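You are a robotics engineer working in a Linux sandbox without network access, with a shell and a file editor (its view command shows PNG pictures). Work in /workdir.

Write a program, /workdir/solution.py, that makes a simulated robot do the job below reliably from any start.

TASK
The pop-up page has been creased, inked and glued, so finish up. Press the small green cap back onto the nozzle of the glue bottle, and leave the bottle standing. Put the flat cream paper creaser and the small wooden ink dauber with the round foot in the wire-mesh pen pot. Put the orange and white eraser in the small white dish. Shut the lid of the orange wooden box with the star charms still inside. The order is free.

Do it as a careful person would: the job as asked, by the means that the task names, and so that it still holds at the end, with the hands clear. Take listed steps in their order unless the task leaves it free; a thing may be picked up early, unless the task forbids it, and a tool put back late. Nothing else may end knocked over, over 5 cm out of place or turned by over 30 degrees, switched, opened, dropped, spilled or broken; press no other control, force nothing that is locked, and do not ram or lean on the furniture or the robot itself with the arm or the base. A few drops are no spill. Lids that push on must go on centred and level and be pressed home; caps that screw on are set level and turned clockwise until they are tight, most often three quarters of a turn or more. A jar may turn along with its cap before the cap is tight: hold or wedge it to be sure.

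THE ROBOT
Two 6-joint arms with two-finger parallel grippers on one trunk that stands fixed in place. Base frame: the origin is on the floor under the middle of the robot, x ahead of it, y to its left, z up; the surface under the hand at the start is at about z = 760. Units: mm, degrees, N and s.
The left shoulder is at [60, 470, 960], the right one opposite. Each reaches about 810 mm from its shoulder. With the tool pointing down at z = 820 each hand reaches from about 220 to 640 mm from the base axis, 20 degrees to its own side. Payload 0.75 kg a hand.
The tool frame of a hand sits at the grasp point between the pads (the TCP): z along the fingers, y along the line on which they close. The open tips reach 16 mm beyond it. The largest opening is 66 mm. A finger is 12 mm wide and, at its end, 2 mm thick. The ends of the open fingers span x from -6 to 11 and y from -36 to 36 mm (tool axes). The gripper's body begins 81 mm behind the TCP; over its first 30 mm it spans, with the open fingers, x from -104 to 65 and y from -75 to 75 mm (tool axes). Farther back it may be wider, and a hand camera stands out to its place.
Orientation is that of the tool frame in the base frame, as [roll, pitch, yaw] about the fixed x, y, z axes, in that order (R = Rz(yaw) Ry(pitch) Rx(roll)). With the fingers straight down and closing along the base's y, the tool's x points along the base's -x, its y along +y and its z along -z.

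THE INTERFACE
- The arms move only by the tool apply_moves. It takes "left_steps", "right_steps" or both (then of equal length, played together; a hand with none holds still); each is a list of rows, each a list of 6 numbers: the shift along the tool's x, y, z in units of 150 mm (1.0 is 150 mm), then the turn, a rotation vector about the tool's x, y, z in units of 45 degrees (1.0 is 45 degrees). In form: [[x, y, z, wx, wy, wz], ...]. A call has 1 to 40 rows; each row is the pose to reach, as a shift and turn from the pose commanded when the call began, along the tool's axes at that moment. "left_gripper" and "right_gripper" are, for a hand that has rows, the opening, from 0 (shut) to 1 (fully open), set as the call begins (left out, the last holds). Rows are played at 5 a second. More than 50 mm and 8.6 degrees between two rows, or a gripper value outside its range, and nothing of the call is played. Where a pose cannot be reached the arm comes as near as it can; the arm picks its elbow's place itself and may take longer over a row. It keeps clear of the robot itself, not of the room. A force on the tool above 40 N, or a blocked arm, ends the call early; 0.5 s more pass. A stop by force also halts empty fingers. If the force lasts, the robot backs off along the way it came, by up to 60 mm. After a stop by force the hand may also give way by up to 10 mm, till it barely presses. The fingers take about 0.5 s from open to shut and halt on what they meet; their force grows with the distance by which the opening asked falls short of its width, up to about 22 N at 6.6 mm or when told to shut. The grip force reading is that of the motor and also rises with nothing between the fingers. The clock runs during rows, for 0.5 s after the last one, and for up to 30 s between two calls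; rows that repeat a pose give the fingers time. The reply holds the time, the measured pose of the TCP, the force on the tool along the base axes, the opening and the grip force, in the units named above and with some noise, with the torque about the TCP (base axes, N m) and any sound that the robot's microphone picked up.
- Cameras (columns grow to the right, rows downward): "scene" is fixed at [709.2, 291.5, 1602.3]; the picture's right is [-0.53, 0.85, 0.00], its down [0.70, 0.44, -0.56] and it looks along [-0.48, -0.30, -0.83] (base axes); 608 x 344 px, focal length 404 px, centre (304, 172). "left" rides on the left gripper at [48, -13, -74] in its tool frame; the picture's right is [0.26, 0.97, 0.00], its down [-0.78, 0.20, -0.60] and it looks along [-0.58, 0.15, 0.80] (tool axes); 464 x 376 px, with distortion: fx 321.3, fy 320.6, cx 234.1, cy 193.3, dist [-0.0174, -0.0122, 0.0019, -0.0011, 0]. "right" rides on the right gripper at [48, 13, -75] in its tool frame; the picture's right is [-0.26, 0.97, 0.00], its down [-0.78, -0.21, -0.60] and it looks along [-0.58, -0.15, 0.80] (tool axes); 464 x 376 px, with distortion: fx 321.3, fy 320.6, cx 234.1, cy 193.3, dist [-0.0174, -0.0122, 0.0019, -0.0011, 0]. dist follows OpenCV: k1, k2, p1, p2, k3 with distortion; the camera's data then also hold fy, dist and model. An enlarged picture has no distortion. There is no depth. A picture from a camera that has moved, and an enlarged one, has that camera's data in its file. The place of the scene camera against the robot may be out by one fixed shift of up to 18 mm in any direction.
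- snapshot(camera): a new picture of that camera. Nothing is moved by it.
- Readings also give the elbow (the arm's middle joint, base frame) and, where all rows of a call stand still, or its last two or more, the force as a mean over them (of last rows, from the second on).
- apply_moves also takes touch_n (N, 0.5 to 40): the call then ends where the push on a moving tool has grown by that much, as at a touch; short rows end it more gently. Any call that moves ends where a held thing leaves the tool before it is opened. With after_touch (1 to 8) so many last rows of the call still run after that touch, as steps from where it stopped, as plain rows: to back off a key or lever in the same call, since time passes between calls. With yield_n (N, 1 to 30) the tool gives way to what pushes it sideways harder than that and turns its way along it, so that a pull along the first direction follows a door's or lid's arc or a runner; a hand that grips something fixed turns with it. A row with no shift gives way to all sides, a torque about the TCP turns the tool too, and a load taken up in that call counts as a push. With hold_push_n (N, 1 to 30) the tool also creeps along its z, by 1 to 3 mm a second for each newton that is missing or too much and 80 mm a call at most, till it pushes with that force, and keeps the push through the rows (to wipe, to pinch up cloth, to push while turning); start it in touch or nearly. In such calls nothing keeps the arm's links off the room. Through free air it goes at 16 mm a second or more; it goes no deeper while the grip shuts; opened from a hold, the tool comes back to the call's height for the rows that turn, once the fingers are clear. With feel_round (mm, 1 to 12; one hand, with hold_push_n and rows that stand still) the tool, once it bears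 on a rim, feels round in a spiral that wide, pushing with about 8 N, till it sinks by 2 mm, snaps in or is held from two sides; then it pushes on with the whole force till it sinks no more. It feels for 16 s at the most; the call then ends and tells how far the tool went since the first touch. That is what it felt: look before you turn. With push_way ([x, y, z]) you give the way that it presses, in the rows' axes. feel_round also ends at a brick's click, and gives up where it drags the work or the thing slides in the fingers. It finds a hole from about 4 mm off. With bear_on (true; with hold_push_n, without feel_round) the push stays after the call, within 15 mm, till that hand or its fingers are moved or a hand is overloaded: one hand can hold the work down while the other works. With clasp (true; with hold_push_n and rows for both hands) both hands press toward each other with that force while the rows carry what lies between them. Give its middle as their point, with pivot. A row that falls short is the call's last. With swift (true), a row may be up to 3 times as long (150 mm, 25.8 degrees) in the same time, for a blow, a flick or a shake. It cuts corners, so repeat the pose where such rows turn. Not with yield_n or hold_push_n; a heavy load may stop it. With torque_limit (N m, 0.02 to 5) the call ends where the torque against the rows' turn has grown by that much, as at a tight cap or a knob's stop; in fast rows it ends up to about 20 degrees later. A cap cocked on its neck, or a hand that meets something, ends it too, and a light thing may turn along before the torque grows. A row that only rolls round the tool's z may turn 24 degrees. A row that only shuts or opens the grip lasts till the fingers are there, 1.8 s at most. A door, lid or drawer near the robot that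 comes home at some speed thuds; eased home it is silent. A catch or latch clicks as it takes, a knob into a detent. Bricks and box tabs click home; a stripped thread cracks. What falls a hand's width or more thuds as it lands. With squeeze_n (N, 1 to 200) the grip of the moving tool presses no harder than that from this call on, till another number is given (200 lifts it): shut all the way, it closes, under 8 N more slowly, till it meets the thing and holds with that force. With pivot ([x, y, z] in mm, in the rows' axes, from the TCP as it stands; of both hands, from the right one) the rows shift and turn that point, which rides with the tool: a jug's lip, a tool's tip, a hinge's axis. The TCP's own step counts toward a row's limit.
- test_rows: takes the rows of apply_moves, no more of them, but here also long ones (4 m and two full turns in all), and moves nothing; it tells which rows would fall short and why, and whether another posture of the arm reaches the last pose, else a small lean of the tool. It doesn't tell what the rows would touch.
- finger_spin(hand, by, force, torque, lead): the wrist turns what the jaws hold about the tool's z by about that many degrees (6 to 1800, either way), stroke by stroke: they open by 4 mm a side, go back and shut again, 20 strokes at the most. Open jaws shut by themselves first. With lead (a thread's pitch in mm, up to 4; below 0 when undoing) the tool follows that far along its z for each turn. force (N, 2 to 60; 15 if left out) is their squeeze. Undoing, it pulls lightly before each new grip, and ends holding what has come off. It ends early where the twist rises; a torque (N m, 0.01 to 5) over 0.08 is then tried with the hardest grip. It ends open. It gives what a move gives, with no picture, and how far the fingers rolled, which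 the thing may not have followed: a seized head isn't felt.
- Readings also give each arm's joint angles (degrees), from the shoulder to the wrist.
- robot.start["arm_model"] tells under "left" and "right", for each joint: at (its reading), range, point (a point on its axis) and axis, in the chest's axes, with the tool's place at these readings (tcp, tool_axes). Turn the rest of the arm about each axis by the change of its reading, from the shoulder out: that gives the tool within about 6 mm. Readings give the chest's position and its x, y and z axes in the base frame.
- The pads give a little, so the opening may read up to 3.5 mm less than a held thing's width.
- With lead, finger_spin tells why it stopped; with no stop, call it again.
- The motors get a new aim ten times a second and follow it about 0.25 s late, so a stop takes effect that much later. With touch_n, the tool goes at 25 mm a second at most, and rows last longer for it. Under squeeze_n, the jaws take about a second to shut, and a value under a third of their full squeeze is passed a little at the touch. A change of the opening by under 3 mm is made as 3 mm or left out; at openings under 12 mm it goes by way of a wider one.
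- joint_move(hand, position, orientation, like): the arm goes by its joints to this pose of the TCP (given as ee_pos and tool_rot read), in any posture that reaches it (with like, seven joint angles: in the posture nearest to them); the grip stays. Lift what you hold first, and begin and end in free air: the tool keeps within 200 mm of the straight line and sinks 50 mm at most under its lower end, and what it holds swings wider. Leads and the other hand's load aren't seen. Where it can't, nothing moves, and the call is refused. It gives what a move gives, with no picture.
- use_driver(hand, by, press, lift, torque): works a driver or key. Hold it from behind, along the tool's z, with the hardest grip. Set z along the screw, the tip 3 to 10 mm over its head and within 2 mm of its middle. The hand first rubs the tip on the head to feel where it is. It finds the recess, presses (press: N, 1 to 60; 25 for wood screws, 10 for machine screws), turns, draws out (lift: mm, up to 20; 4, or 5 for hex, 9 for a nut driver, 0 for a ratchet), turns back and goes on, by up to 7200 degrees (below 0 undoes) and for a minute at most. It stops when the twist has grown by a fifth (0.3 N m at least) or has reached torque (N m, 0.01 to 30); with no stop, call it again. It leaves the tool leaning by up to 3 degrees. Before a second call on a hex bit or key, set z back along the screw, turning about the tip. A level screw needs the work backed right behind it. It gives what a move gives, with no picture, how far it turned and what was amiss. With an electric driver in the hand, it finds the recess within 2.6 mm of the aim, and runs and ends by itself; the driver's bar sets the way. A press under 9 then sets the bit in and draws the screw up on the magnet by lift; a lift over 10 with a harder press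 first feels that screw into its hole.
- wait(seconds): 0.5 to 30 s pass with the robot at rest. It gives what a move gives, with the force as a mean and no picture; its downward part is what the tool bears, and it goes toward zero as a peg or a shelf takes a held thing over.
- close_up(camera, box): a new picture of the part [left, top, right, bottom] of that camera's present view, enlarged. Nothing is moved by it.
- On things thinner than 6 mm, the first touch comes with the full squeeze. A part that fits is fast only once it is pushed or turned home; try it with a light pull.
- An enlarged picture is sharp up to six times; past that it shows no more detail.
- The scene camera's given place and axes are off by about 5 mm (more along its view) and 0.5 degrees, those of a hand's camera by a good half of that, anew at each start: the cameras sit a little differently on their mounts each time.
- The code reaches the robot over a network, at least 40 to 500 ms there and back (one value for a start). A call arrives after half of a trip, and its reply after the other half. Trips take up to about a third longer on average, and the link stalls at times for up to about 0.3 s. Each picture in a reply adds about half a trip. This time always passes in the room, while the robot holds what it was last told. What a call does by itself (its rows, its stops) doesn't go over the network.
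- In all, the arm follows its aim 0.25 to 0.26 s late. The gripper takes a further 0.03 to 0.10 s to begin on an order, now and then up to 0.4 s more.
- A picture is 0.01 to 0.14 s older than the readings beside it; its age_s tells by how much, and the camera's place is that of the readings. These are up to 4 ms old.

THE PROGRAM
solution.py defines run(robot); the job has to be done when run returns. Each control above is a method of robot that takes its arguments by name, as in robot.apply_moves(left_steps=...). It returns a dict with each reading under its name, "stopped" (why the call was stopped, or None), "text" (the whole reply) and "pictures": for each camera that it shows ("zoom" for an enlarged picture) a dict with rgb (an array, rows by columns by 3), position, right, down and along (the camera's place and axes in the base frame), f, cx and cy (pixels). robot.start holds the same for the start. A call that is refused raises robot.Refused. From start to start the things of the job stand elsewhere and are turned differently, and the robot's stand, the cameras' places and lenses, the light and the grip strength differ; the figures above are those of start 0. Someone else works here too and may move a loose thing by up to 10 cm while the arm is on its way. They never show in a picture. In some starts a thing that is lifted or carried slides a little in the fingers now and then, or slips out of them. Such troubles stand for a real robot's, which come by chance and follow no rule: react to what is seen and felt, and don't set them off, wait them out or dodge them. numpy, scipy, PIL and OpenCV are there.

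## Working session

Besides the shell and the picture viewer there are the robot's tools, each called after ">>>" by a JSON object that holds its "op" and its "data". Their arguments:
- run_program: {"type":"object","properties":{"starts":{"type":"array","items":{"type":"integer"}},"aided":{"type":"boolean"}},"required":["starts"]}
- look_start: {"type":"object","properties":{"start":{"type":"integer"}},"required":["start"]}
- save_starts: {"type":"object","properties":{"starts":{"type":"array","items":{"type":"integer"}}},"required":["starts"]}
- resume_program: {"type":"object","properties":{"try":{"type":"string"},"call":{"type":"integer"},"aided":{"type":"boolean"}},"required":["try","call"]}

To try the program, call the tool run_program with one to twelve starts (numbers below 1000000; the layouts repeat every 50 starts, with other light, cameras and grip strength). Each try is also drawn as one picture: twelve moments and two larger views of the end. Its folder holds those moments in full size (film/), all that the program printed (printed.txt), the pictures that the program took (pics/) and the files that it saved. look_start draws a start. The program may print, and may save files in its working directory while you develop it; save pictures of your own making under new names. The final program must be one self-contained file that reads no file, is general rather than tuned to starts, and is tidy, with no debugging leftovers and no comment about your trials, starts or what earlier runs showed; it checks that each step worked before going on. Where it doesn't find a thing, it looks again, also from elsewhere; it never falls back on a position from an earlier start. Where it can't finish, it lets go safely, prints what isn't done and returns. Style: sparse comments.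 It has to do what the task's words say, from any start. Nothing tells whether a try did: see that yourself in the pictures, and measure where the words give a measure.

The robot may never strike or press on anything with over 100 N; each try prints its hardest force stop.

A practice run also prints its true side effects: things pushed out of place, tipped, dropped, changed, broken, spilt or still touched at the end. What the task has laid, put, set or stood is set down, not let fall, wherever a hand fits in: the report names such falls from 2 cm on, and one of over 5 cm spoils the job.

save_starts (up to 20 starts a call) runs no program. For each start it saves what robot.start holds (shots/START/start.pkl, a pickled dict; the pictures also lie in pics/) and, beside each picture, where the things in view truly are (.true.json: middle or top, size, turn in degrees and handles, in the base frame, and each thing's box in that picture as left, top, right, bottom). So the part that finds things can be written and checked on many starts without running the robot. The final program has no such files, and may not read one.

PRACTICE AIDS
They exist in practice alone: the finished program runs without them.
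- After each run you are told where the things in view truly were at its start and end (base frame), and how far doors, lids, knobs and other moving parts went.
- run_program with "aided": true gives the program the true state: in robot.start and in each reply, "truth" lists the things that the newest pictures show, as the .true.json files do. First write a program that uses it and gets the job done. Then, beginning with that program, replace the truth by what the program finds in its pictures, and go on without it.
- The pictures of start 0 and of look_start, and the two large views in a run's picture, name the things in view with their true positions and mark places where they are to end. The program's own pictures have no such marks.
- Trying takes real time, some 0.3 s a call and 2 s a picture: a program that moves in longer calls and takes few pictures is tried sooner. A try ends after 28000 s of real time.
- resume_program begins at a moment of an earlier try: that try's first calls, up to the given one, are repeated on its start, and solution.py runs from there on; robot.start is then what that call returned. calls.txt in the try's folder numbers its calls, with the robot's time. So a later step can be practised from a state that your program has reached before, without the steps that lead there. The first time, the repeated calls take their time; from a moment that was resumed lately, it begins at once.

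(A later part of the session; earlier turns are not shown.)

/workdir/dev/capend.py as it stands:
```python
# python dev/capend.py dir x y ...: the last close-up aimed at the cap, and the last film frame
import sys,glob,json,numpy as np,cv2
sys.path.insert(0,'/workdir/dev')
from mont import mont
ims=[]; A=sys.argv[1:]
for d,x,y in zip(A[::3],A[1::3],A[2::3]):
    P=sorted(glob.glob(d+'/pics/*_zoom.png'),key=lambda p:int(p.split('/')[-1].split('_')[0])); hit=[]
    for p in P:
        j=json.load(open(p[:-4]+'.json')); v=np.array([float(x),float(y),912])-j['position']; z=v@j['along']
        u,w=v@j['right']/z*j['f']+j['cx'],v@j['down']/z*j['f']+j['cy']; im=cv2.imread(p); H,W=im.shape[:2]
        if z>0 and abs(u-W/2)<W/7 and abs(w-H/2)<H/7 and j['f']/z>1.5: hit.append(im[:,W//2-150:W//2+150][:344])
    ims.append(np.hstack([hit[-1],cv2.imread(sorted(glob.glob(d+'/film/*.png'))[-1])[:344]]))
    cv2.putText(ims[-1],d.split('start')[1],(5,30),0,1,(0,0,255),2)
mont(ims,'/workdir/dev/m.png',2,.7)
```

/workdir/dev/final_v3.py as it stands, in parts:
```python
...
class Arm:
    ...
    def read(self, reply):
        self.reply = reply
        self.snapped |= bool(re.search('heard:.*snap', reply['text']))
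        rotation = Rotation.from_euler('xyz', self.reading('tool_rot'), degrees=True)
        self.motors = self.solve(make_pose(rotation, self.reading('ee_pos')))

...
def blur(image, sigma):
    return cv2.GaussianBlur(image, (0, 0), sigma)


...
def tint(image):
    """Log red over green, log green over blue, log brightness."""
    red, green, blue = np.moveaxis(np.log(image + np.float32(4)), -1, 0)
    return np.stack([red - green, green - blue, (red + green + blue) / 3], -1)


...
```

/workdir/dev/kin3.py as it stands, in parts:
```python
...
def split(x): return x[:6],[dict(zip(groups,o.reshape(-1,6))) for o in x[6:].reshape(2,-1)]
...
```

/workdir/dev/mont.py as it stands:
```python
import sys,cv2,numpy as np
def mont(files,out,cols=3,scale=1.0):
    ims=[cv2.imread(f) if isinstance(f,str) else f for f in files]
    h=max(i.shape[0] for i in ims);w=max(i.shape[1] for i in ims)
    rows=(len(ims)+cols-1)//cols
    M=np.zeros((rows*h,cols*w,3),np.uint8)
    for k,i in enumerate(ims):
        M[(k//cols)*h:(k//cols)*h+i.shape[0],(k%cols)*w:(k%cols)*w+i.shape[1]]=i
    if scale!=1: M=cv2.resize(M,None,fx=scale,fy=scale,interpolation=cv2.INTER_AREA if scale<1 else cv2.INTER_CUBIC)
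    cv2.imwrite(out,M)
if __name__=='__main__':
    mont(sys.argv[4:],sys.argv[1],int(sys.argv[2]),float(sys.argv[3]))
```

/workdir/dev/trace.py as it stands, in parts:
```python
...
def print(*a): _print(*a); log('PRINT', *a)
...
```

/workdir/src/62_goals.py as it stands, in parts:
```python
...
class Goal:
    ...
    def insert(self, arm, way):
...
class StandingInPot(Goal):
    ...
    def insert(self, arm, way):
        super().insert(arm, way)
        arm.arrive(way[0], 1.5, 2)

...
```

```bash
cd /workdir; cat src/65_world.py; cat dev/pic.py; ls runs/047_start503/pics | grep png | tr '\n' ' '
```

```text
# ---------------------------------------------------------------- the table and what is on it

RECOGNISED = {'cap': 0.19, 'bottle': 0.18, 'dauber': 0.2, 'pot': 0.25, 'dish': 0.3, 'eraser': 0.26, 'creaser': 0.33, 'box': 0.2}
# Place, heading and tilt of the left hand for looking over the table; the right hand mirrors them.
LOOKOUTS = [(300, 380, 1010, 0, -10), (260, 230, 1020, 0, -5), (270, 70, 1020, -10, 0), (400, 200, 1000, -80, 0),
            (430, 300, 1000, -140, -10)]
ODD_LOOKOUTS = [(310, 290, 1010, -80, 25), (290, 320, 1000, -180, -40), (320, 10, 1010, 130, -40), (500, 360, 1010, -160, 15),
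                (300, 40, 1000, -140, -30), (450, 240, 1010, 40, -40), (400, 20, 1000, 80, -40), (320, 150, 1000, 50, 20),
                (350, 290, 1000, 140, -40), (390, 380, 1000, 100, -40)]
PARKING = (240, 470, 1080, 0, 0)


class World:
    """Knows where the things are, and keeps that up to date from pictures."""

    def __init__(self, robot, arms):
        self.arms, self.scene = arms, Camera(robot)
        self.things = {thing.name: thing for thing in sorted(make_things(), key=lambda thing: -thing.size)}
        self.room = Thing('room', [], [Block([-200, -700, 600], [182, 700, TABLE + 72])])
        self.room.pose = np.eye(4)

    def obstacles(self, *ignored):
        return [thing for thing in (self.room, *self.things.values()) if thing.pose is not None and thing not in ignored]

    def scene_mosaic(self):
        """As few enlarged pictures as cover the work area."""
        frame, views = self.scene.present_frame(), []
        pixels = frame.project(np.transpose(grid(*(np.arange(a + 20, b, 20) for a, b in WORK_AREA.T), [TABLE])))
        pixels, half = pixels[frame.contains(pixels)], frame.size / 6
        middles = np.transpose(grid(*(np.linspace(a, b - a, 25) for a, b in zip(half, frame.size))))
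        while len(pixels) > 8:
            covered = np.all(np.abs(pixels - middles[:, None]) < half - 2, -1)
            best = covered.sum(1).argmax()
            views.append(self.scene.shoot(middles[best], 3))
            pixels = pixels[~covered[best]]
        return views

    def survey(self, lookouts):
        """Pictures of the whole table from the scene camera, and from each hand at the lookouts."""
        for arm in self.arms:
            arm.go_to(*PARKING)
        scene_views, hand_views = self.scene_mosaic(), []
        for arm in self.arms:
            arm.grip(OPENING)
            for lookout in lookouts:
                arm.go_to(*lookout)
                hand_views.append(arm.camera.shoot())
            arm.go_to(*PARKING)
        return scene_views, hand_views

    def calibrate(self):
        """Returns the pictures that it took."""
        fingertips = []
        for arm in self.arms:
            arm.go_to(*LOOKOUTS[0])
            arm.grip(46)
            view = arm.camera.shoot(arm.camera.frame.centre - [0, 43], 2)
            fingertips.append((view, arm.width, find_finger_corners(view, arm.width)))
        scene_views, hand_views = self.survey(LOOKOUTS + ODD_LOOKOUTS)
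        self.calibration = Calibration(self.arms, scene_views, fingertips)
        if not self.calibration.solve(hand_views):
            raise Trouble('the cameras could not be matched to each other')
        views = scene_views + hand_views
        for camera in (self.scene, *(arm.camera for arm in self.arms)):
            camera.wood = wood_tint([view for view in views if view.camera is camera])
        self.mark_clutter(hand_views)
        return views

    def mark_clutter(self, views):
        """The craft things lie beyond the bare strip of the table."""
        middle = np.abs(MAP_CORNER[1] + np.arange(MAP_SHAPE[1])) < 380
        wood, seen = sum(np.array([bare_wood(image, valid), valid]) @ middle for image, valid in map(from_above, views))
        share = wood / (seen + 1)
        self.bare = MAP_CORNER[0] + np.flatnonzero(share > share.max() / 4)[[0, -1]]
        self.room.solids += [Block([self.bare[1] + 6, -700, 600], [900, 700, MAT - 2]),
                             Block([self.bare[1] + 110, -700, 600], [900, 700, TABLE + 65])]

    def free_spots(self, thing, low, high, height=TABLE):
        spots = spots_between(low, high, height)
        for other in self.obstacles(thing, self.room):
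            if other.loose:
                spots = spots[gap_to(other, spots[:, None] + 6 * UP, 0) > 0]
        return spots

    def surfaces(self, thing):
        """All spots on which a thing may have come down."""
        near, far = self.bare
        spots = [self.free_spots(thing, (near - 10, -580), (far + 10, 580)), spots_between((far, -580), (far + 140, 580), MAT)]
        for other, reach, height in ((self.things['dish'], 24, 5), (self.things['box'], 44, 35)):
            if other.pose is not None:
                spots.append(spots_between(place(other.pose) - reach, place(other.pose) + reach, TABLE + height))
        return np.vstack(spots)

    def identify(self, thing, views):
        """Whether the thing shows anywhere, in any of the ways it may rest."""
        mark_cover(views, self.obstacles(thing))
        fallen = thing.fit and thing.grips is not None
        spots = self.surfaces(thing) if fallen else self.free_spots(thing, *WORK_AREA)
        pose, fit, rest = best((*search(thing, rest, views, spots), rest) for rest in thing.rests)
        if fit < RECOGNISED[thing.name]:
            return False
        if fallen and not thing.is_round:
            pose, fit = best([(pose, fit + 0.05), match_leaning(thing, pose, views)])
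        thing.pose, thing.rest, thing.fit, thing.loose = pose, rest, fit, True
        if isinstance(thing, Box):
            self.measure_lid(views)
        return True

    def look_for(self, wanted):
        """Whether a new look over the whole table, with empty hands, shows the thing."""
        views = sum(self.survey(LOOKOUTS), [])
        self.check_places(views, wanted)
        return self.identify(wanted, views)

    def measure_lid(self, views):
        """Its own weight mostly keeps the lid shut or wide open, so these angles are favoured."""
        box, face = self.things['box'], np.transpose(grid([-60, -45, -30], np.arange(-40, 41, 10), [2]))
        shifts = shift(*grid(*[np.arange(-3, 4)] * 2))

        def fit(angle):
            lid = box.pose @ Box.HINGE @ turn('y', angle)
            colour = has_colour('orange', carry(lid, face), views, 0.6).mean()
            favour = np.interp(angle, [0, 6, 90, 100], [1.25, 1, 1, 1.8])
            return agreement([Box.LID], shifts @ lid, views, 1.5)[0].max() * (1 + colour) * favour

        box.set_lid(max(range(0, 114, 2), key=fit))

    def track(self, thing, views):
        """Whether the pictures show the thing at or near its place, which they then correct."""
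        mark_cover(views, self.obstacles(thing))
        pose, fit = best(refine(thing.parts, thing.pose, views, yaw_step=thing.yaw_step(thing.pose), grains=grains)
                         for grains in (COARSE + FINE, FINE))
        if fit < 0.6 * thing.fit and in_sight(thing, thing.pose, views):
            elsewhere = self.search_nearby(thing, views)
            if elsewhere[1] > 1.5 * fit:
                pose, fit = elsewhere
        if fit > 0.75 * RECOGNISED[thing.name]:
            thing.pose = pose
        return thing.pose is pose

    def is_gone(self, thing, views):
        """Whether the pictures show the thing's place without it."""
        mark_cover(views, self.obstacles(thing))
        return in_sight(thing, thing.pose, views) and refine(thing.parts, thing.pose, views, grains=FINE)[1] < 0.27 * thing.fit

    def check_places(self, views, ignored):
        """Corrects the place of each loose thing that is gone from there and clearly seen nearby."""
        for thing in self.obstacles(self.room, ignored):
            if thing.loose and self.is_gone(thing, views):
                pose, fit = self.search_nearby(thing, views)
                if fit > 0.6 * thing.fit and in_sight(thing, pose, views):
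                    thing.pose = pose

    def search_nearby(self, thing, views):
        pose, fit = search(thing, thing.rest, views, self.free_spots(thing, thing.middle - 125, thing.middle + 125, thing.bottom))
        return pose, fit * (fit > RECOGNISED[thing.name])

    def pictures(self, arm, point, span):
        return [self.scene.shoot_at(point, span), arm.camera.shoot_at(point, span)]

    def watch(self, arm, wanted):
        """Looks whether anything has been moved. Returns whether the wanted thing was seen at rest."""
        views = [self.scene.shoot_at(np.r_[WORK_AREA.mean(0), TABLE], 750), arm.camera.shoot()]
        self.calibration.include(views[1])
        self.check_places(views, wanted)
        if wanted is None:
            return True
        for span in (wanted.size + 90, wanted.size + 200, wanted.size + 90):
            before = wanted.pose
            views[0] = self.scene.shoot_at(wanted.middle, span)
            if self.track(wanted, views) and norm(place(wanted.pose) - place(before)) < 3:
                return True
            views[1] = arm.camera.shoot()
        return False

    def inspect(self, arm, point, span, slant=0):
        """Pictures of the point from the hand, at that slant from straight above, and from the scene camera."""
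        tools = set_on(aim(*grid(np.arange(-180, 180, 15), np.arange(-30, 41, 5))), hand_spheres(arm, OPENING), SAFE_HEIGHT)
        cameras = tools @ arm.camera.mount
        sights = cameras[:, :3, :3] @ [0, -0.25, 1]
        tools = moved(tools, point - place(cameras) - sights * ((point[2] - cameras[:, 2, 3]) / sights[:, 2])[:, None])
        cost = (risk(arm, np.stack([tools, tools], 1), OPENING, self.obstacles()) + norm(arm.solve(tools) - arm.joints) / 100
                + ((angle_between(sights, -UP) - slant) / 8) ** 2)
        arm.grip(OPENING)
        arm.travel(tools[cost.argmin()])
        view = arm.camera.shoot_at(point, span)
        arm.go_to(*PARKING)
        return [view, self.scene.shoot_at(point, span)]

    def inspect_load(self, arm):
        thing = arm.load
        views = self.pictures(arm, carry(arm.pose @ arm.in_hand, thing.points).mean(0), thing.size + 40)
        arm.in_hand = match_load(thing, arm.pose, arm.in_hand, views)


# python dev/pic.py cols scale run_dir call call ... [run_dir call ...]: montage of the pictures of those calls
import sys,glob; sys.path.insert(0,'/workdir/dev')
from mont import mont
F=[]
for a in sys.argv[3:]:
    if not a.isdigit():
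        d=a; calls=[l.split() for l in open(d+'/calls.txt') if l[0].isdigit()]; C=[int(c[0]) for c in calls if c[-1]=='close_up']; P=sorted(glob.glob(d+'/pics/*_zoom.png'),key=lambda p:int(p.split('/')[-1].split('_')[0]))
    else: F.append(P[C.index(int(a))])
mont(F,'/workdir/dev/m.png',int(sys.argv[1]),float(sys.argv[2]))
000_left.png 000_right.png 000_scene.png 006_zoom.png 009_zoom.png 013_zoom.png 014_zoom.png 015_zoom.png 016_zoom.png 020_zoom.png 022_zoom.png 024_zoom.png 027_zoom.png 029_zoom.png 032_zoom.png 034_zoom.png 037_zoom.png 039_zoom.png 042_zoom.png 045_zoom.png 047_zoom.png 050_zoom.png 052_zoom.png 055_zoom.png 060_zoom.png 062_zoom.png 065_zoom.png 067_zoom.png 070_zoom.png 072_zoom.png 075_zoom.png 077_zoom.png 080_zoom.png 082_zoom.png 085_zoom.png 087_zoom.png 090_zoom.png 092_zoom.png 095_zoom.png 101_zoom.png 102_zoom.png 103_zoom.png 106_zoom.png 107_zoom.png 108_zoom.png 119_zoom.png 122_zoom.png 125_zoom.png 126_zoom.png 127_zoom.png 130_zoom.png 131_zoom.png 132_zoom.png 133_zoom.png 134_zoom.png 139_zoom.png 140_zoom.png 141_zoom.png 143_zoom.png 144_zoom.png 145_zoom.png 153_zoom.png 154_zoom.png 155_zoom.png 158_zoom.png 159_zoom.png 160_zoom.png 161_zoom.png 162_zoom.png 167_zoom.png 168_zoom.png 172_zoom.png 173_zoom.png 174_zoom.png 176_zoom.png 177_zoom.png 178_zoom.png 179_zoom.png 180_zoom.png 184_zoom.png 185_zoom.png 189_zoom.png 190_zoom.png 191_zoom.png 193_zoom.png 194_zoom.png 195_zoom.png 196_zoom.png 197_zoom.png 200_zoom.png 201_zoom.png 203_zoom.png 204_zoom.png 205_zoom.png 208_zoom.png 209_zoom.png 210_zoom.png 211_zoom.png 212_zoom.png 215_zoom.png 216_zoom.png 220_zoom.png 221_zoom.png 222_zoom.png 224_zoom.png 225_zoom.png 226_zoom.png 227_zoom.png 228_zoom.png 231_zoom.png 232_zoom.png 236_zoom.png 237_zoom.png 238_zoom.png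 240_zoom.png 241_zoom.png 242_zoom.png 243_zoom.png 244_zoom.png 247_zoom.png 248_zoom.png 252_zoom.png 253_zoom.png 254_zoom.png 256_zoom.png 257_zoom.png 258_zoom.png 259_zoom.png 260_zoom.png 264_zoom.png 265_zoom.png 268_zoom.png 269_zoom.png 272_zoom.png 273_zoom.png 274_zoom.png 275_zoom.png 285_zoom.png 286_zoom.png 287_zoom.png 290_zoom.png 291_zoom.png 292_zoom.png 306_zoom.png 307_zoom.png 308_zoom.png 310_zoom.png 311_zoom.png 312_zoom.png 313_zoom.png 314_zoom.png 326_zoom.png 328_zoom.png 332_zoom.png 333_zoom.png 334_zoom.png 336_zoom.png 337_zoom.png 338_zoom.png 351_zoom.png 352_zoom.png 353_zoom.png 355_zoom.png 356_zoom.png 357_zoom.png 358_zoom.png 359_zoom.png 365_zoom.png 366_zoom.png 376_zoom.png 378_zoom.png 381_zoom.png 382_zoom.png 383_zoom.png 385_zoom.png 386_zoom.png 387_zoom.png 397_zoom.png 398_zoom.png 399_zoom.png 401_zoom.png 402_zoom.png 403_zoom.png 404_zoom.png 405_zoom.png 410_zoom.png 411_zoom.png 419_zoom.png 421_zoom.png 425_zoom.png 426_zoom.png 427_zoom.png 429_zoom.png 430_zoom.png 431_zoom.png 445_zoom.png 446_zoom.png 447_zoom.png 449_zoom.png 450_zoom.png 451_zoom.png 452_zoom.png 453_zoom.png 459_zoom.png 460_zoom.png 467_zoom.png 469_zoom.png 
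```

View /workdir/runs/047_start503/film.png

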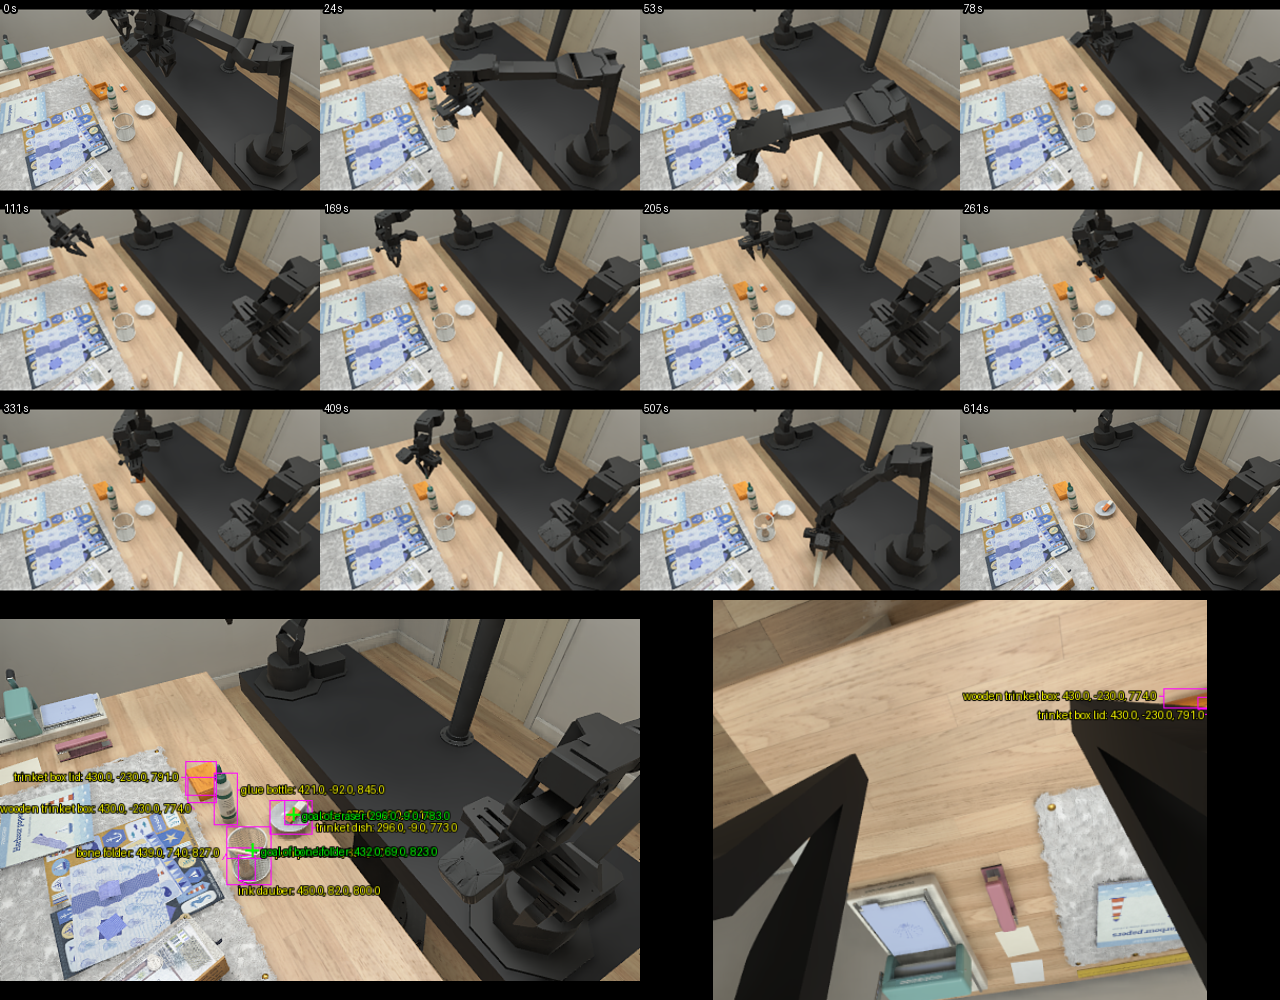

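```bash
cd /workdir; python3 - <<'E'
import sys; sys.path.insert(0,'dev')
from mont import mont
d='runs/047_start503/pics/'
mont([d+'%03d_zoom.png'%n for n in (158,159,160,167,168,176,177,184,185,449,450,451,459,460,467,469)],'dev/m.png',4,0.6)
E
cat src/55_seeing.py; grep -n -A8 "'dish'" src/50_things.py
```

```text
# ---------------------------------------------------------------- seeing

# Lowest and highest tint of each colour, against the tint of the table's wood.
COLOURS = {
    'green': ([-2.0, -0.3, -2.0], [-0.3, 0.2, 0.1]),
    'orange': ([0.08, 0.18, -1.2], [1.0, 2.0, 0.1]),
    'white': ([-0.3, -0.32, -0.2], [-0.08, -0.09, 0.7]),
    'cream': ([-0.25, -0.2, 0.0], [-0.08, -0.06, 0.7]),
    'dull': ([-0.25, -0.2, -0.9], [-0.03, 0.02, 0.7]),
    'pale': ([-0.25, -0.3, -0.8], [-0.02, -0.03, 0.7]),
    'mesh': ([-0.4, -0.5, -0.8], [0.0, 0.0, 0.7]),
    'wooden': ([-0.06, -0.05, -0.8], [0.2, 0.22, 0.4]),
    'robot': ([-0.33, -0.6, -9.0], [0.05, 0.05, -1.1]),
}
COARSE, FINE = (3, 2), (1.2, 0.7, 0.4)
SEEN = 0.13


def likeness(tints, colours):
    low, high = np.moveaxis(np.array([COLOURS[colour] for colour in colours], np.float32), 1, 0)
    return np.clip(1 - (np.maximum(low - tints, tints - high) / np.float32([0.05, 0.05, 0.2])).max(-1), 0, 1)


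def features(view, level):
    """Tints, and edges as vectors at twice their normal's angle, of the picture shrunk by the level's scale."""
    if level not in view.levels:
        scale = 2 ** (level / 2)
        image = blur(view.rgb.astype(np.float32), 0.7 * scale)
        image = cv2.warpAffine(image, np.eye(2, 3) / scale, tuple((view.size / scale).astype(int).tolist()))
        tints = tint(image) - np.float32(view.camera.wood)
        weighted = tints * np.float32([1.5, 1.2, 1])
        dx, dy = cv2.Sobel(weighted, -1, 1, 0) / 8, cv2.Sobel(weighted, -1, 0, 1) / 8
        xx, yy, xy = (dx * dx).sum(2), (dy * dy).sum(2), (dx * dy).sum(2)
        strongest = cv2.dilate(xx + yy, np.ones((5, 5))) + 0.018 ** 2
        view.levels[level] = tints, np.dstack([xx - yy, 2 * xy]) / np.sqrt(strongest * (xx + yy + 0.018 ** 2))[..., None]
    return view.levels[level]


def sample(image, pixels, outside):
    return cv2.remap(image, pixels.astype(np.float32), None, cv2.INTER_LINEAR, borderValue=(outside,) * 3)


def mark_cover(views, things):
    """Notes in the pictures where the things may hide another, and how far away they are."""
    parts = [carry(thing.pose, points) for thing in things if thing.parts
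             for points in [part.points for part in thing.parts if part.opaque] or [thing.points]]
    for view in views:
        cover = np.full(view.size[::-1], 1e4, np.float32)
        for points in sorted(parts, key=lambda points: -view.depth(points).mean()):
            if view.depth(points).min() > 20:
                cv2.fillConvexPoly(cover, cv2.convexHull(view.project(points).astype(np.int32)), view.depth(points).mean())
        view.cover = cv2.erode(cover, np.ones((5, 5)))


def outline(parts, pose, view, count):
    """About so many points along the parts' visible outlines, with their outward directions in the picture."""
    hulls = []
    for part in sorted(parts, key=lambda part: norm(carry(pose, part.points).mean(0) - place(view.pose))):
        pixels = view.project(carry(pose, part.points))
        ring = cv2.convexHull(pixels.astype(np.float32), returnPoints=False).ravel()
        sides = np.roll(pixels[ring], -1, 0) - pixels[ring]
        hulls.append((part, part.points[ring], pixels[ring], unit(sides[:, ::-1] * [1, -1]), np.r_[0, np.cumsum(norm(sides))]))
    spacing, found = sum(hull[-1][-1] for hull in hulls) / count, []
    for k, (part, corners, _, normals, lengths) in enumerate(hulls):
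        marks = np.interp(np.arange(spacing / 2, lengths[-1], spacing), lengths, np.arange(len(lengths)))
        side, along = marks.astype(int), marks[:, None] % 1
        points = corners[side] * (1 - along) + np.roll(corners, -1, 0)[side] * along
        pixels, shown = view.project(carry(pose, points)), np.ones(len(points), bool)
        for nearer, _, its_pixels, its_normals, _ in hulls[:k]:
            if nearer.opaque:
                shown &= np.sum((pixels[:, None] - its_pixels) * its_normals, -1).max(1) > 0.5
        found.append((points[shown], normals[side][shown], np.full(shown.sum(), part.colour)))
    return [np.concatenate(column) for column in zip(*found)]


def agreement(parts, poses, views, grain, count=60):
    """How well the outline at each of some similar poses fits edges about the grain wide, and in how many views it shows."""
    middle = poses[len(poses) // 2]
    centre, total, shown = carry(middle, parts[0].points).mean(0), np.zeros(len(poses)), np.zeros(len(poses))
    for view in views:
        depth = view.depth(centre)
        if depth < 50 or not view.contains(view.project(centre), -110 * view.f / depth):
            continue
        level = max(0, int(round(2 * np.log2(grain * view.f / depth))))
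        tints, edges = features(view, level)
        points, normals, colours = outline(parts, middle, view, count)
        pixels = view.project(carry(poses, points)) / 2 ** (level / 2)
        inside = sample(tints, pixels - 1.5 * normals, -5)
        visible = (inside[..., 0] > -3) * (1 - likeness(inside, ['robot']))
        if view.cover is not None:
            visible *= sample(view.cover, pixels * 2 ** (level / 2), 1e4) > depth - 20
        across = np.sum(sample(edges, pixels, 0) * np.c_[normals[:, 0] ** 2 - normals[:, 1] ** 2, 2 * normals.prod(1)], -1)
        total += np.mean(visible * likeness(inside, colours) * across, 1)
        shown += visible.mean(1)
    return total / (shown + 0.25), shown


def fit_of(parts, pose, views):
    return agreement(parts, pose[None], views, 1.0, 100)[0][0]


def in_sight(thing, pose, views):
    return agreement(thing.parts, pose[None], views, 3)[1][0] > 0.75


def refine(parts, pose, views, plane=np.eye(4), yaw_step=0.0, grains=COARSE + FINE):
    """Shifts and turns the pose within the plane until the outline fits best. Returns the pose and its fit."""
    for grain in grains:
        centre = carry(pose, np.vstack([part.points for part in parts])).mean(0)
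        frame = shift(*centre - place(plane)) @ plane
        x, y, yaw = grid(np.arange(-3, 4) / 2, np.arange(-3, 4) / 2, np.arange(-2, 3) / 2 if yaw_step else [0])
        poses = frame @ shift(x * grain, y * grain) @ turn('z', yaw * yaw_step * grain / 3) @ inverse(frame) @ pose
        pose = poses[agreement(parts, poses, views, grain, 100)[0].argmax()]
    return pose, fit_of(parts, pose, views)


def best(matches):
    return max(matches, key=lambda match: match[1], default=(None, 0.0))


def match_leaning(thing, pose, views):
    """The best match near the pose for a long thing that lies with one end on something."""
    poses = set_on(pose @ turn('y', [-15, -11, -8, -6, -4, 4, 6, 8, 11, 15]), thing_spheres(thing), TABLE)
    return best(refine(thing.parts, pose, views, yaw_step=thing.yaw_step(pose), grains=2 * COARSE + FINE) for pose in poses)


def match_load(thing, tool, in_hand, views):
    """The pose in the hand that fits the pictures best. A thing may slide, and turn, between the fingers."""
    parts, pinch = thing.shaded_parts, tool @ shift(*FINGERTIPS - [0, 0, 3]) @ turn('x', 90)
    last_known = inverse(pinch) @ tool @ in_hand
    reach, matches = min(thing.size / 3, 20), []
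    step = min(250 / thing.size, 6)
    x, y = grid(*[np.linspace(-reach, reach, 2 * int(reach / 1.5) + 1)] * 2)
    for angle in step * np.arange(-int(25 / step), int(25 / step) + 1):
        poses = pinch @ shift(x, y) @ turn('z', angle) @ last_known
        fits = agreement(parts, poses, views, 2, 80)[0] - 0.003 * np.hypot(x, y) - 0.004 * abs(angle)
        matches.append((poses[fits.argmax()], fits.max(), angle))

    def judged(pose, yaw_step):
        pose, fit = refine(parts, pose, views, pinch, yaw_step, FINE)
        change = as_vector(inverse(pinch) @ pose @ inverse(last_known))
        return pose, fit - 0.003 * norm(change[:3]) - 0.004 * norm(change[3:]) - 0.03 * bool(yaw_step)

    matches.sort(key=lambda match: -match[1])
    pose, _ = best([(tool @ in_hand, max(fit_of(parts, tool @ in_hand, views) + 0.01, SEEN)), judged(tool @ in_hand, 0)]
                   + [judged(pose, 2 * step * bool(angle)) for pose, _, angle in matches[:4]])
    return inverse(tool) @ pose


def has_colour(colour, points, views, share=0.3):
    """Which points have the colour in that share of the views that show them."""
    votes, shown = np.zeros(len(points)), np.zeros(len(points))
    for view in views:
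        tints = sample(features(view, 2)[0], view.project(points)[None] / 2, -5)[0]
        visible = (tints[:, 0] > -3) * (1 - likeness(tints, ['robot']))
        votes, shown = votes + visible * likeness(tints, [colour]), shown + visible
    return votes > share * shown + 0.01


def spots_between(low, high, height):
    return np.transpose(grid(np.arange(low[0], high[0], 4), np.arange(low[1], high[1], 4), [height]))


def search(thing, rest, views, spots):
    """The pose and fit of the best match for a thing that rests in the given way on one of the spots."""
    yaw_step, found = thing.yaw_step(rest), []
    if yaw_step:
        middles = np.array_split(spots + UP * carry(rest, thing.parts[0].points)[:, 2].mean(), len(spots) // 20000 + 1)
        spots = spots[np.concatenate([has_colour(thing.parts[0].colour, part, views) for part in middles])]
    cells = (spots - np.r_[WORK_AREA[0], TABLE]) // (160 if yaw_step else 64) @ [1, 100, 10000]
    for cell in np.unique(cells):
        own = spots[cells == cell]
        near = sorted((view for view in views if view.contains(view.project(own), 10).mean() > 0.3),
                      key=lambda view: norm(own.mean(0) - place(view.pose)) / view.f)
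        for yaw in np.arange(0, 360, 2 * yaw_step) if yaw_step else [0]:
            poses = shift(*own.T) @ (turn('z', yaw) @ rest)
            fit, shown = agreement(thing.parts, poses, near[:4 if yaw_step else 8], 3, 24 if yaw_step else 40)
            fit *= shown / (shown + 0.7)
            found.append((fit.max(), poses[fit.argmax()]))
    found.sort(key=lambda pair: -pair[0])
    poses = [pose for fit, pose in found[:60] if fit > 0.35 * found[0][0]]
    poses.sort(key=lambda pose: -agreement(thing.parts, pose[None], views, 3)[0][0])
    return best(refine(thing.parts, pose, views, yaw_step=yaw_step) for pose in poses[:5] + [pose for _, pose in found[:2]])


125:        Thing('dish', [turned('white', (33, 0), (49.5, 23), (49.5, 25))], [Ring((37, 43), (0, 13)), Ring((42, 50), (13, 25))]),
126-        Thing('eraser', [slab('orange', [(-29.5, 11.2), (8.5, 11.2)], 0, 12), slab('white', [(8.5, 10.5), (31, 10.5)], 0, 12)],
127-              [Block([-31, -11, 0], [31, 11, 12])], [(-10, 0, 6), (4, 0, 6)], 22, [turn('x', 90)]),
128-        Thing('creaser', [Part('cream', [*creaser.points, *slab('cream', [(-45, 2), (66, 3)], 1, 6).points])],
129-              [Block([-58, -10, 0], [75, 10, 6]), Block([-75, -3, 1], [-58, 3, 5])], [(-10, 0, 3), (62, 0, 3)], 20),
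130-        Box(),
131-    ]
132-
133-
```

View /workdir/dev/m.png

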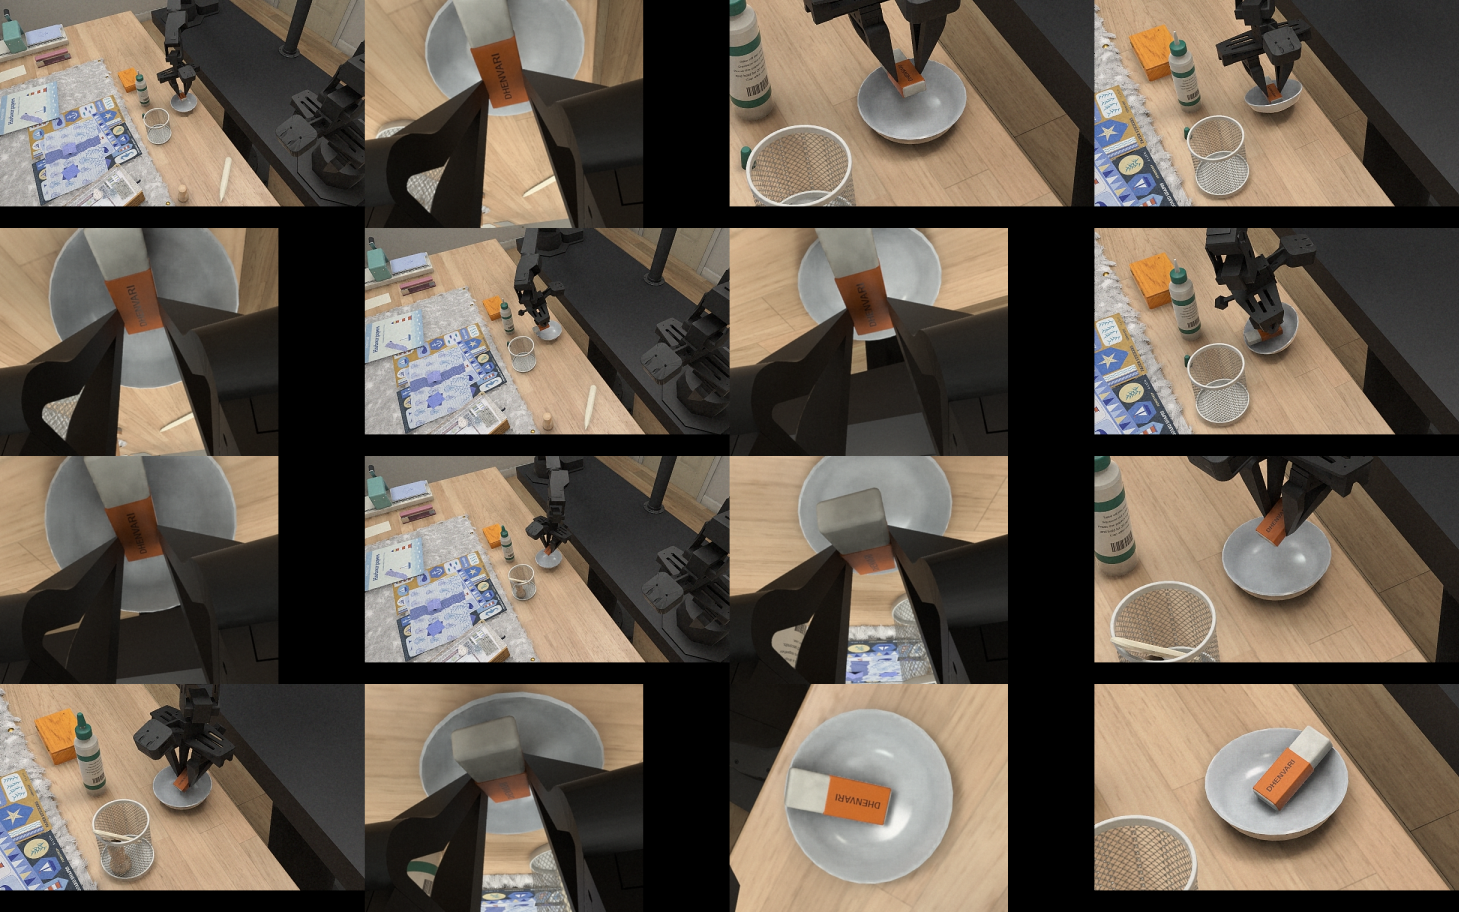

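```bash
cd /workdir; dev/build.sh dev/trace.py; sed -n 1,100p src/50_things.py; python3 dev/capend.py runs/047_start503 421 -92 runs/047_start510 445 18 runs/047_start525 475 -112
```

```text
# ---------------------------------------------------------------- things

class Part:
    """A convex piece of a thing as the cameras see it. A thing's origin is the middle of its foot."""

    def __init__(self, colour, points, opaque=True):
        self.colour, self.points, self.opaque = colour, np.array(points, float), opaque


def turned(colour, *profile, opaque=True):
    angles = np.radians(np.arange(0, 360, 10))
    return Part(colour, [(r * np.cos(a), r * np.sin(a), z) for r, z in profile for a in angles], opaque)


def slab(colour, half_outline, bottom, top):
    return Part(colour, [(x, side * y, z) for x, y in half_outline for side in (-1, 1) for z in (bottom, top)])


class Block:
    """A piece of a thing as the hands have to keep clear of it."""

    def __init__(self, low, high, pose=np.eye(4)):
        self.low, self.high, self.pose = np.float32(low), np.float32(high), pose

    def coordinates(self, points):
        return carry(inverse(self.pose), points)

    def distance(self, points):
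        local = self.coordinates(points)
        beyond = np.maximum(self.low - local, local - self.high)
        return norm(np.maximum(beyond, 0)) + np.minimum(beyond.max(-1), 0)

    def surface(self):
        return np.transpose(grid(*(np.linspace(a, b, int((b - a) / 14) + 2) for a, b in zip(self.low, self.high))))


class Ring(Block):
    def __init__(self, radii, heights):
        super().__init__([radii[0] or -radii[1], heights[0]], [radii[1], heights[1]])

    def coordinates(self, points):
        return np.c_[norm(points[:, :2]), points[:, 2]]

    def surface(self):
        angle, z = grid(np.radians(np.arange(0, 360, 45)), np.linspace(self.low[1], self.high[1], 3))
        return np.c_[self.high[0] * np.cos(angle), self.high[0] * np.sin(angle), z]


class Thing:
    """Grips lie on the line between two points, across which the thing is so wide. Rests are ways it may lie."""

    def __init__(self, name, parts, solids, grips=None, width=0.0, rests=()):
        self.name, self.parts, self.solids, self.width = name, parts, solids, width
        self.grips = None if grips is None else np.array(grips, float)
        self.rests = [self.resting(rest) for rest in (np.eye(4), *rests)]
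        self.pose, self.rest, self.fit, self.loose = None, self.rests[0], 0.0, True

    @property
    def points(self):
        return np.vstack([part.points for part in self.parts])

    @property
    def shaded_parts(self):
        """The parts as they look upright, or in the hand's shadow."""
        shaded = {'cream': 'dull', 'white': 'pale'}
        return [Part(shaded.get(part.colour, part.colour), part.points, part.opaque) for part in self.parts]

    @property
    def is_round(self):
        return isinstance(self.solids[0], Ring)

    @property
    def middle(self):
        return carry(self.pose, self.points).mean(0)

    @property
    def bottom(self):
        return self.pose[2, 3] - self.rest[2, 3]

    @property
    def size(self):
        return np.ptp(self.points, axis=0).max()

    def resting(self, orientation):
        """The pose so oriented with its middle over the origin and its lowest point at no height."""
        points = carry(orientation, np.vstack([solid.surface() for solid in self.solids]))
        return shift(*-(points.min(0) + points.max(0))[:2] / 2, -points[:, 2].min()) @ orientation

    def yaw_step(self, pose):
        """A turn that is just noticeable, or none where a round thing stands."""
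        return 0.0 if self.is_round and abs(pose[2, 2]) > 0.9 else min(600 / self.size, 15)


class Box(Thing):
    HINGE, LID = shift(35.5, 0, 28), slab('orange', [(-70, 50), (0, 50)], 0, 5)
    SHUT = 8

    def __init__(self):
        super().__init__('box', [slab('orange', [(-35, 48), (-33, 50), (33, 50), (35, 48)], 0, 28)],
                         [Block([-35, -50, 0], [35, 50, 28])])
```

View /workdir/dev/m.png

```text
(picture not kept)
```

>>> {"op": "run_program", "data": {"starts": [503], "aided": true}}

```text
start 503: the program ran to its end; ended at 431 s after 282 calls; force stops 0; side effects: none; picture: runs/048_start503/film.png
truly, at the start (base frame, mm): eraser middle [325.0, -208.0, 766.0], turned -87.0 degrees; trinket dish middle [296.0, -10.0, 773.0], turned -8.0 degrees; glue bottle middle [421.0, -92.0, 845.0], turned 106.0 degrees; ink dauber middle [460.0, 303.0, 795.0], turned -68.0 degrees; pen pot middle [432.0, 69.0, 809.0], turned 109.0 degrees; trinket box lid middle [480.0, -230.0, 821.0], turned to 110.0 degrees (shut 0.0, open 110.0); bone folder middle [324.0, 316.0, 763.0], turned -134.0 degrees; star charm middle [422.0, -202.0, 765.0], turned -81.0 degrees; wooden trinket box middle [430.0, -230.0, 774.0], turned -90.0 degrees; star charm middle [439.0, -231.0, 765.0], turned -61.0 degrees; star charm middle [423.0, -260.0, 765.0], turned -41.0 degrees; kelp sticker middle [543.0, -154.0, 774.0], its own corners [[529.0, -125.0, 774.0], [529.0, -182.0, 774.0], [557.0, -182.0, 774.0], [557.0, -125.0, 774.0]], 100% lying open; sailing boat chipboard shape middle [548.0, 33.0, 775.0], turned -90.0 degrees; fair winds sticker middle [576.0, -154.0, 774.0], its own corners [[564.0, -125.0, 774.0], [564.0,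 -182.0, 774.0], [588.0, -182.0, 774.0], [588.0, -125.0, 774.0]], 100% lying open; seahorse chipboard shape middle [560.0, 99.0, 775.0], turned -90.0 degrees; starfish sticker middle [571.0, -92.0, 774.0], its own corners [[551.0, -66.0, 774.0], [551.0, -118.0, 774.0], [601.0, -118.0, 774.0], [601.0, -66.0, 774.0]], 100% lying open
truly, at the end (base frame, mm): eraser middle [296.0, -11.0, 771.0], turned 27.0 degrees; trinket dish middle [296.0, -10.0, 773.0], turned -8.0 degrees; glue bottle middle [421.0, -92.0, 845.0], turned 106.0 degrees; ink dauber middle [447.0, 86.0, 800.0], turned -124.0 degrees; pen pot middle [432.0, 69.0, 809.0], turned 109.0 degrees; trinket box lid middle [429.0, -230.0, 791.0], turned to -0.0 degrees (shut 0.0, open 110.0); bone folder middle [440.0, 73.0, 826.0], turned 32.0 degrees; wooden trinket box middle [429.0, -230.0, 774.0], turned -90.0 degrees
truly, parts that move: trinket box lid turns from 0 (shut) to 110 (open) degrees: 110 at the start, -0 to 110 on the way, -0 at the end; journal cover turns from 0 (shut) to 190 (open) degrees: -0 at the start, -0 to -0 on the way, -0 at the end; first journal insert turns from 0 (shut) to 180 (open) degrees: -0 at the start, -0 to -0 on the way, -0 at the end; second journal insert turns from 0 (shut) to 175 (open) degrees: -0 at the start, -0 to -0 on the way, -0 at the end; third journal insert turns from 0 (shut) to 160 (open) degrees: -0 at the start, -0 to -0 on the way, -0 at the end; stapler arm turns from 0 (shut) to 7 (open) degrees: -0 at the start, -0 to -0 on the way, -0 at the end
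All done.
```

```bash
cd /workdir; grep -E 'identify dish|track dish|lastlook' runs/048_start503/trace.txt | cut -c1-150; echo; grep -h lastlook runs/0*/trace.txt | awk '{print $2,$3,$5,$7}' | sort -k1,1 -k4,4n | awk '{a[$1" "$2]=a[$1" "$2]" "$4"("$3")"} END{for(k in a) print k":"a[k]}'; ls runs/*/views.pkl | wc -l
python3 - <<'E'
import glob
d='runs/047_start503'
calls=[l.split() for l in open(d+'/calls.txt') if l[0].isdigit()]; C=[int(c[0]) for c in calls if c[-1]=='close_up']; P=sorted(int(p.split('/')[-1].split('_')[0]) for p in glob.glob(d+'/pics/*_zoom.png'))
print([(p,c) for p,c in zip(P,C) if p>=425])
print([' '.join(c) for c in calls[385:]])
E
```

```text
identify dish True [291.2  -6.8 772.5] y0 t0 0.73  true [296.0, -10.0, 773.0] y-8.0 t0 @78
   track dish True [-0.2  0.3  0. ] fit 0.59/0.73 call 118 [291.   -6.5 772.5] y0 t0 true [296.0, -10.0, 773.0] y-8.0 t0 @118
   track dish True [-0.2 -0.7  0. ] fit 0.51/0.73 call 122 [290.8  -7.2 772.5] y0 t0 true [296.0, -10.0, 773.0] y-8.0 t0 @122
   lastlook dish False sight 1.48 ratio 0.69
   track dish True [0.9 0.6 0. ] fit 0.71/0.73 call 141 [291.7  -6.6 772.5] y0 t0 true [296.0, -10.0, 773.0] y-8.0 t0 @141
   lastlook pot False sight 1.49 ratio 0.70
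   lastlook pot False sight 1.36 ratio 0.69

dish 95: 0.01>0.60/0.73(1.40) 0.01>0.63/0.70(1.43)
dish 96: 0.03>0.43/0.66(1.31)
pot False: 0.61(0.95) 0.62(1.26) 0.63(1.26) 0.63(1.35) 0.63(1.43) 0.64(0.73) 0.65(1.36) 0.65(1.38) 0.65(1.55) 0.66(1.37) 0.67(1.31) 0.67(1.47) 0.67(1.51) 0.68(1.12) 0.68(1.47) 0.69(0.94) 0.69(1.36) 0.69(1.54) 0.70(1.49) 0.71(0.94) 0.71(1.33) 0.72(1.33) 0.72(1.56) 0.73(1.42) 0.74(1.56) 0.74(1.64) 0.75(1.48) 0.75(1.50) 0.76(1.00) 0.76(1.07) 0.76(1.55) 0.77(0.99) 0.78(1.43) 0.79(1.00) 0.81(0.92) 0.81(1.64) 0.87(1.04)
dish True: 0.00(1.08) 0.01(1.32) 0.01(1.42) 0.01(1.52)
dish False: 0.50(1.02) 0.50(1.57) 0.51(1.07) 0.53(1.61) 0.54(1.65) 0.56(1.48) 0.58(1.59) 0.59(1.54) 0.61(1.39) 0.61(1.58) 0.61(1.65) 0.65(1.51) 0.67(1.36) 0.67(1.51) 0.69(1.48) 0.72(1.46) 0.85(1.39)
dish 0: 0.01>0.00/0.72(1.34) 0.01>0.00/0.68(1.55) 0.01>0.00/0.68(1.56) 0.38>0.21/0.73(1.62) 0.39>0.19/0.70(1.66) 0.40>0.40/0.68(1.51) 0.42>0.40/0.68(1.42) 0.43>0.43/0.72(1.47) 0.51>0.51/0.66(1.49)
pot 80: 0.02>0.40/0.56(1.34) 0.02>0.40/0.57(1.57) 0.05>0.52/0.58(1.23) 0.05>0.41/0.53(1.50) 0.05>0.46/0.55(1.54)
pot True: 0.03(1.12) 0.04(1.00) 0.04(1.51) 0.04(1.61) 0.05(1.46) 0.06(1.43) 0.08(1.33) 0.08(1.47)
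pot 0: 0.01>-0.04/0.58(1.27) 0.02>-0.02/0.56(1.34) 0.02>-0.01/0.55(1.47) 0.03>-0.00/0.57(1.10) 0.04>-0.02/0.53(1.44) 0.05>0.03/0.56(1.25) 0.08>0.04/0.56(0.96) 0.33>0.33/0.58(1.30) 0.36>0.32/0.55(1.43) 0.37>0.36/0.55(1.27) 0.38>0.38/0.56(1.17) 0.38>0.31/0.56(1.46) 0.39>0.38/0.58(1.23) 0.39>0.36/0.53(1.33) 0.39>0.29/0.53(1.49) 0.39>0.36/0.57(1.65) 0.41>0.31/0.56(1.32) 0.42>0.42/0.56(0.96) 0.43>0.42/0.57(1.23)
97
[(425, 384), (426, 385), (427, 386), (429, 388), (430, 389), (431, 390), (445, 404), (446, 405), (447, 406), (449, 408), (450, 409), (451, 410), (452, 411), (453, 412), (459, 417), (460, 418), (467, 425), (469, 427)]
['386 563.0 s close_up', '387 566.0 s apply_moves', '388 566.1 s close_up', '389 566.1 s close_up', '390 566.5 s close_up', '391 567.8 s apply_moves', '392 569.6 s apply_moves', '393 570.7 s apply_moves', '394 571.9 s apply_moves', '395 573.1 s apply_moves', '396 574.2 s apply_moves', '397 575.8 s apply_moves', '398 577.0 s apply_moves', '399 578.1 s apply_moves', '400 579.3 s apply_moves', '401 581.5 s apply_moves', '402 585.1 s apply_moves', '403 588.0 s apply_moves', '404 588.0 s close_up', '405 588.1 s close_up', '406 588.5 s close_up', '407 591.2 s apply_moves', '408 591.3 s close_up', '409 591.4 s close_up', '410 591.8 s close_up', '411 591.9 s close_up', '412 592.0 s close_up', '413 593.2 s apply_moves', '414 594.9 s apply_moves', '415 596.1 s apply_moves', '416 597.3 s apply_moves', '417 597.3 s close_up', '418 597.4 s close_up', '419 598.4 s apply_moves', '420 600.0 s apply_moves', '421 602.0 s apply_moves', '422 605.2 s apply_moves', '423 606.5 s apply_moves', '424 609.9 s apply_moves', '425 610.0 s close_up', '426 614.4 s apply_moves', '427 614.4 s close_up']
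```

```bash
cd /workdir
cat > solution.py <<'E'
def run(robot):
    keep = ('ee_pos', 'tool_rot', 'wrist_force', 'width', 'stop', 'heard')
    print('\n'.join(l[:300] for l in robot.start['text'].split('\n') if any(k in l for k in keep) and not l.startswith(('left', 'truth'))))
    for camera, box in (('right', [0, 0, 464, 376]), ('scene', [0, 0, 608, 344])):
        r = robot.close_up(camera=camera, box=box)
        print([(t['name'], t['centre'], t['yaw'], t['tilt']) for t in r.get('truth') or [] if t['name'] in ('eraser', 'trinket dish')])
E
grep -n -A8 'def tint\|def wood_tint' src/*.py
python3 - <<'E'
import numpy as np, cv2
exec(open('dev/final_v3.py').read())
from PIL import Image
for n,pts,wood in ((168,[(110,180),(370,120),(240,250)],(30,120)),(185,[(100,150),(370,150)],(30,60)),(467,[(230,60),(350,180),(240,320)],(420,330))):
    im=np.array(Image.open('runs/047_start503/pics/%03d_zoom.png'%n).convert('RGB')).astype(np.float32); t=tint(blur(im,2))
    print(n,im.shape,[np.round(t[y,x],2).tolist() for x,y in pts],'wood',np.round(t[wood[1],wood[0]],2))
E
```

```text
src/40_calibration.py:19:def tint(image):
src/40_calibration.py-20-    """Log red over green, log green over blue, log brightness."""
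src/40_calibration.py-21-    red, green, blue = np.moveaxis(np.log(image + np.float32(4)), -1, 0)
src/40_calibration.py-22-    return np.stack([red - green, green - blue, (red + green + blue) / 3], -1)
src/40_calibration.py-23-
src/40_calibration.py-24-
src/40_calibration.py-25-def bare_wood(image, valid):
src/40_calibration.py-26-    colour = tint(blur(image, 1.2))
src/40_calibration.py-27-    wood = valid & np.all((colour > [0.03, 0.03, 4.1]) & (colour < [0.45, 0.55, 6]), -1)
--
src/40_calibration.py:33:def wood_tint(views):
src/40_calibration.py-34-    images = [from_above(view) for view in views]
src/40_calibration.py-35-    return np.median(tint(np.vstack([image[bare_wood(image, valid) > 0] for image, valid in images])), 0)
src/40_calibration.py-36-
src/40_calibration.py-37-
src/40_calibration.py-38-def wood_grain(view):
src/40_calibration.py-39-    """The bare wood's grain from above, without its long streaks, and where there is bare wood."""
src/40_calibration.py-40-    image, valid = from_above(view)
src/40_calibration.py-41-    wood = bare_wood(image, valid)
168 (380, 464, 3) [[-0.019999999552965164, 0.009999999776482582, 4.619999885559082], [-0.009999999776482582, 0.029999999329447746, 4.75], [-0.019999999552965164, 0.019999999552965164, 4.960000038146973]] wood [0.15 0.23 5.04]
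185 (380, 464, 3) [[-0.019999999552965164, 0.029999999329447746, 4.78000020980835], [0.10999999940395355, 0.11999999731779099, 3.869999885559082]] wood [0.17 0.24 5.05]
467 (380, 464, 3) [[-0.019999999552965164, 0.009999999776482582, 5.199999809265137], [-0.009999999776482582, 0.009999999776482582, 5.21999979019165], [-0.009999999776482582, 0.019999999552965164, 5.159999847412109]] wood [0.13 0.19 5.19]
```

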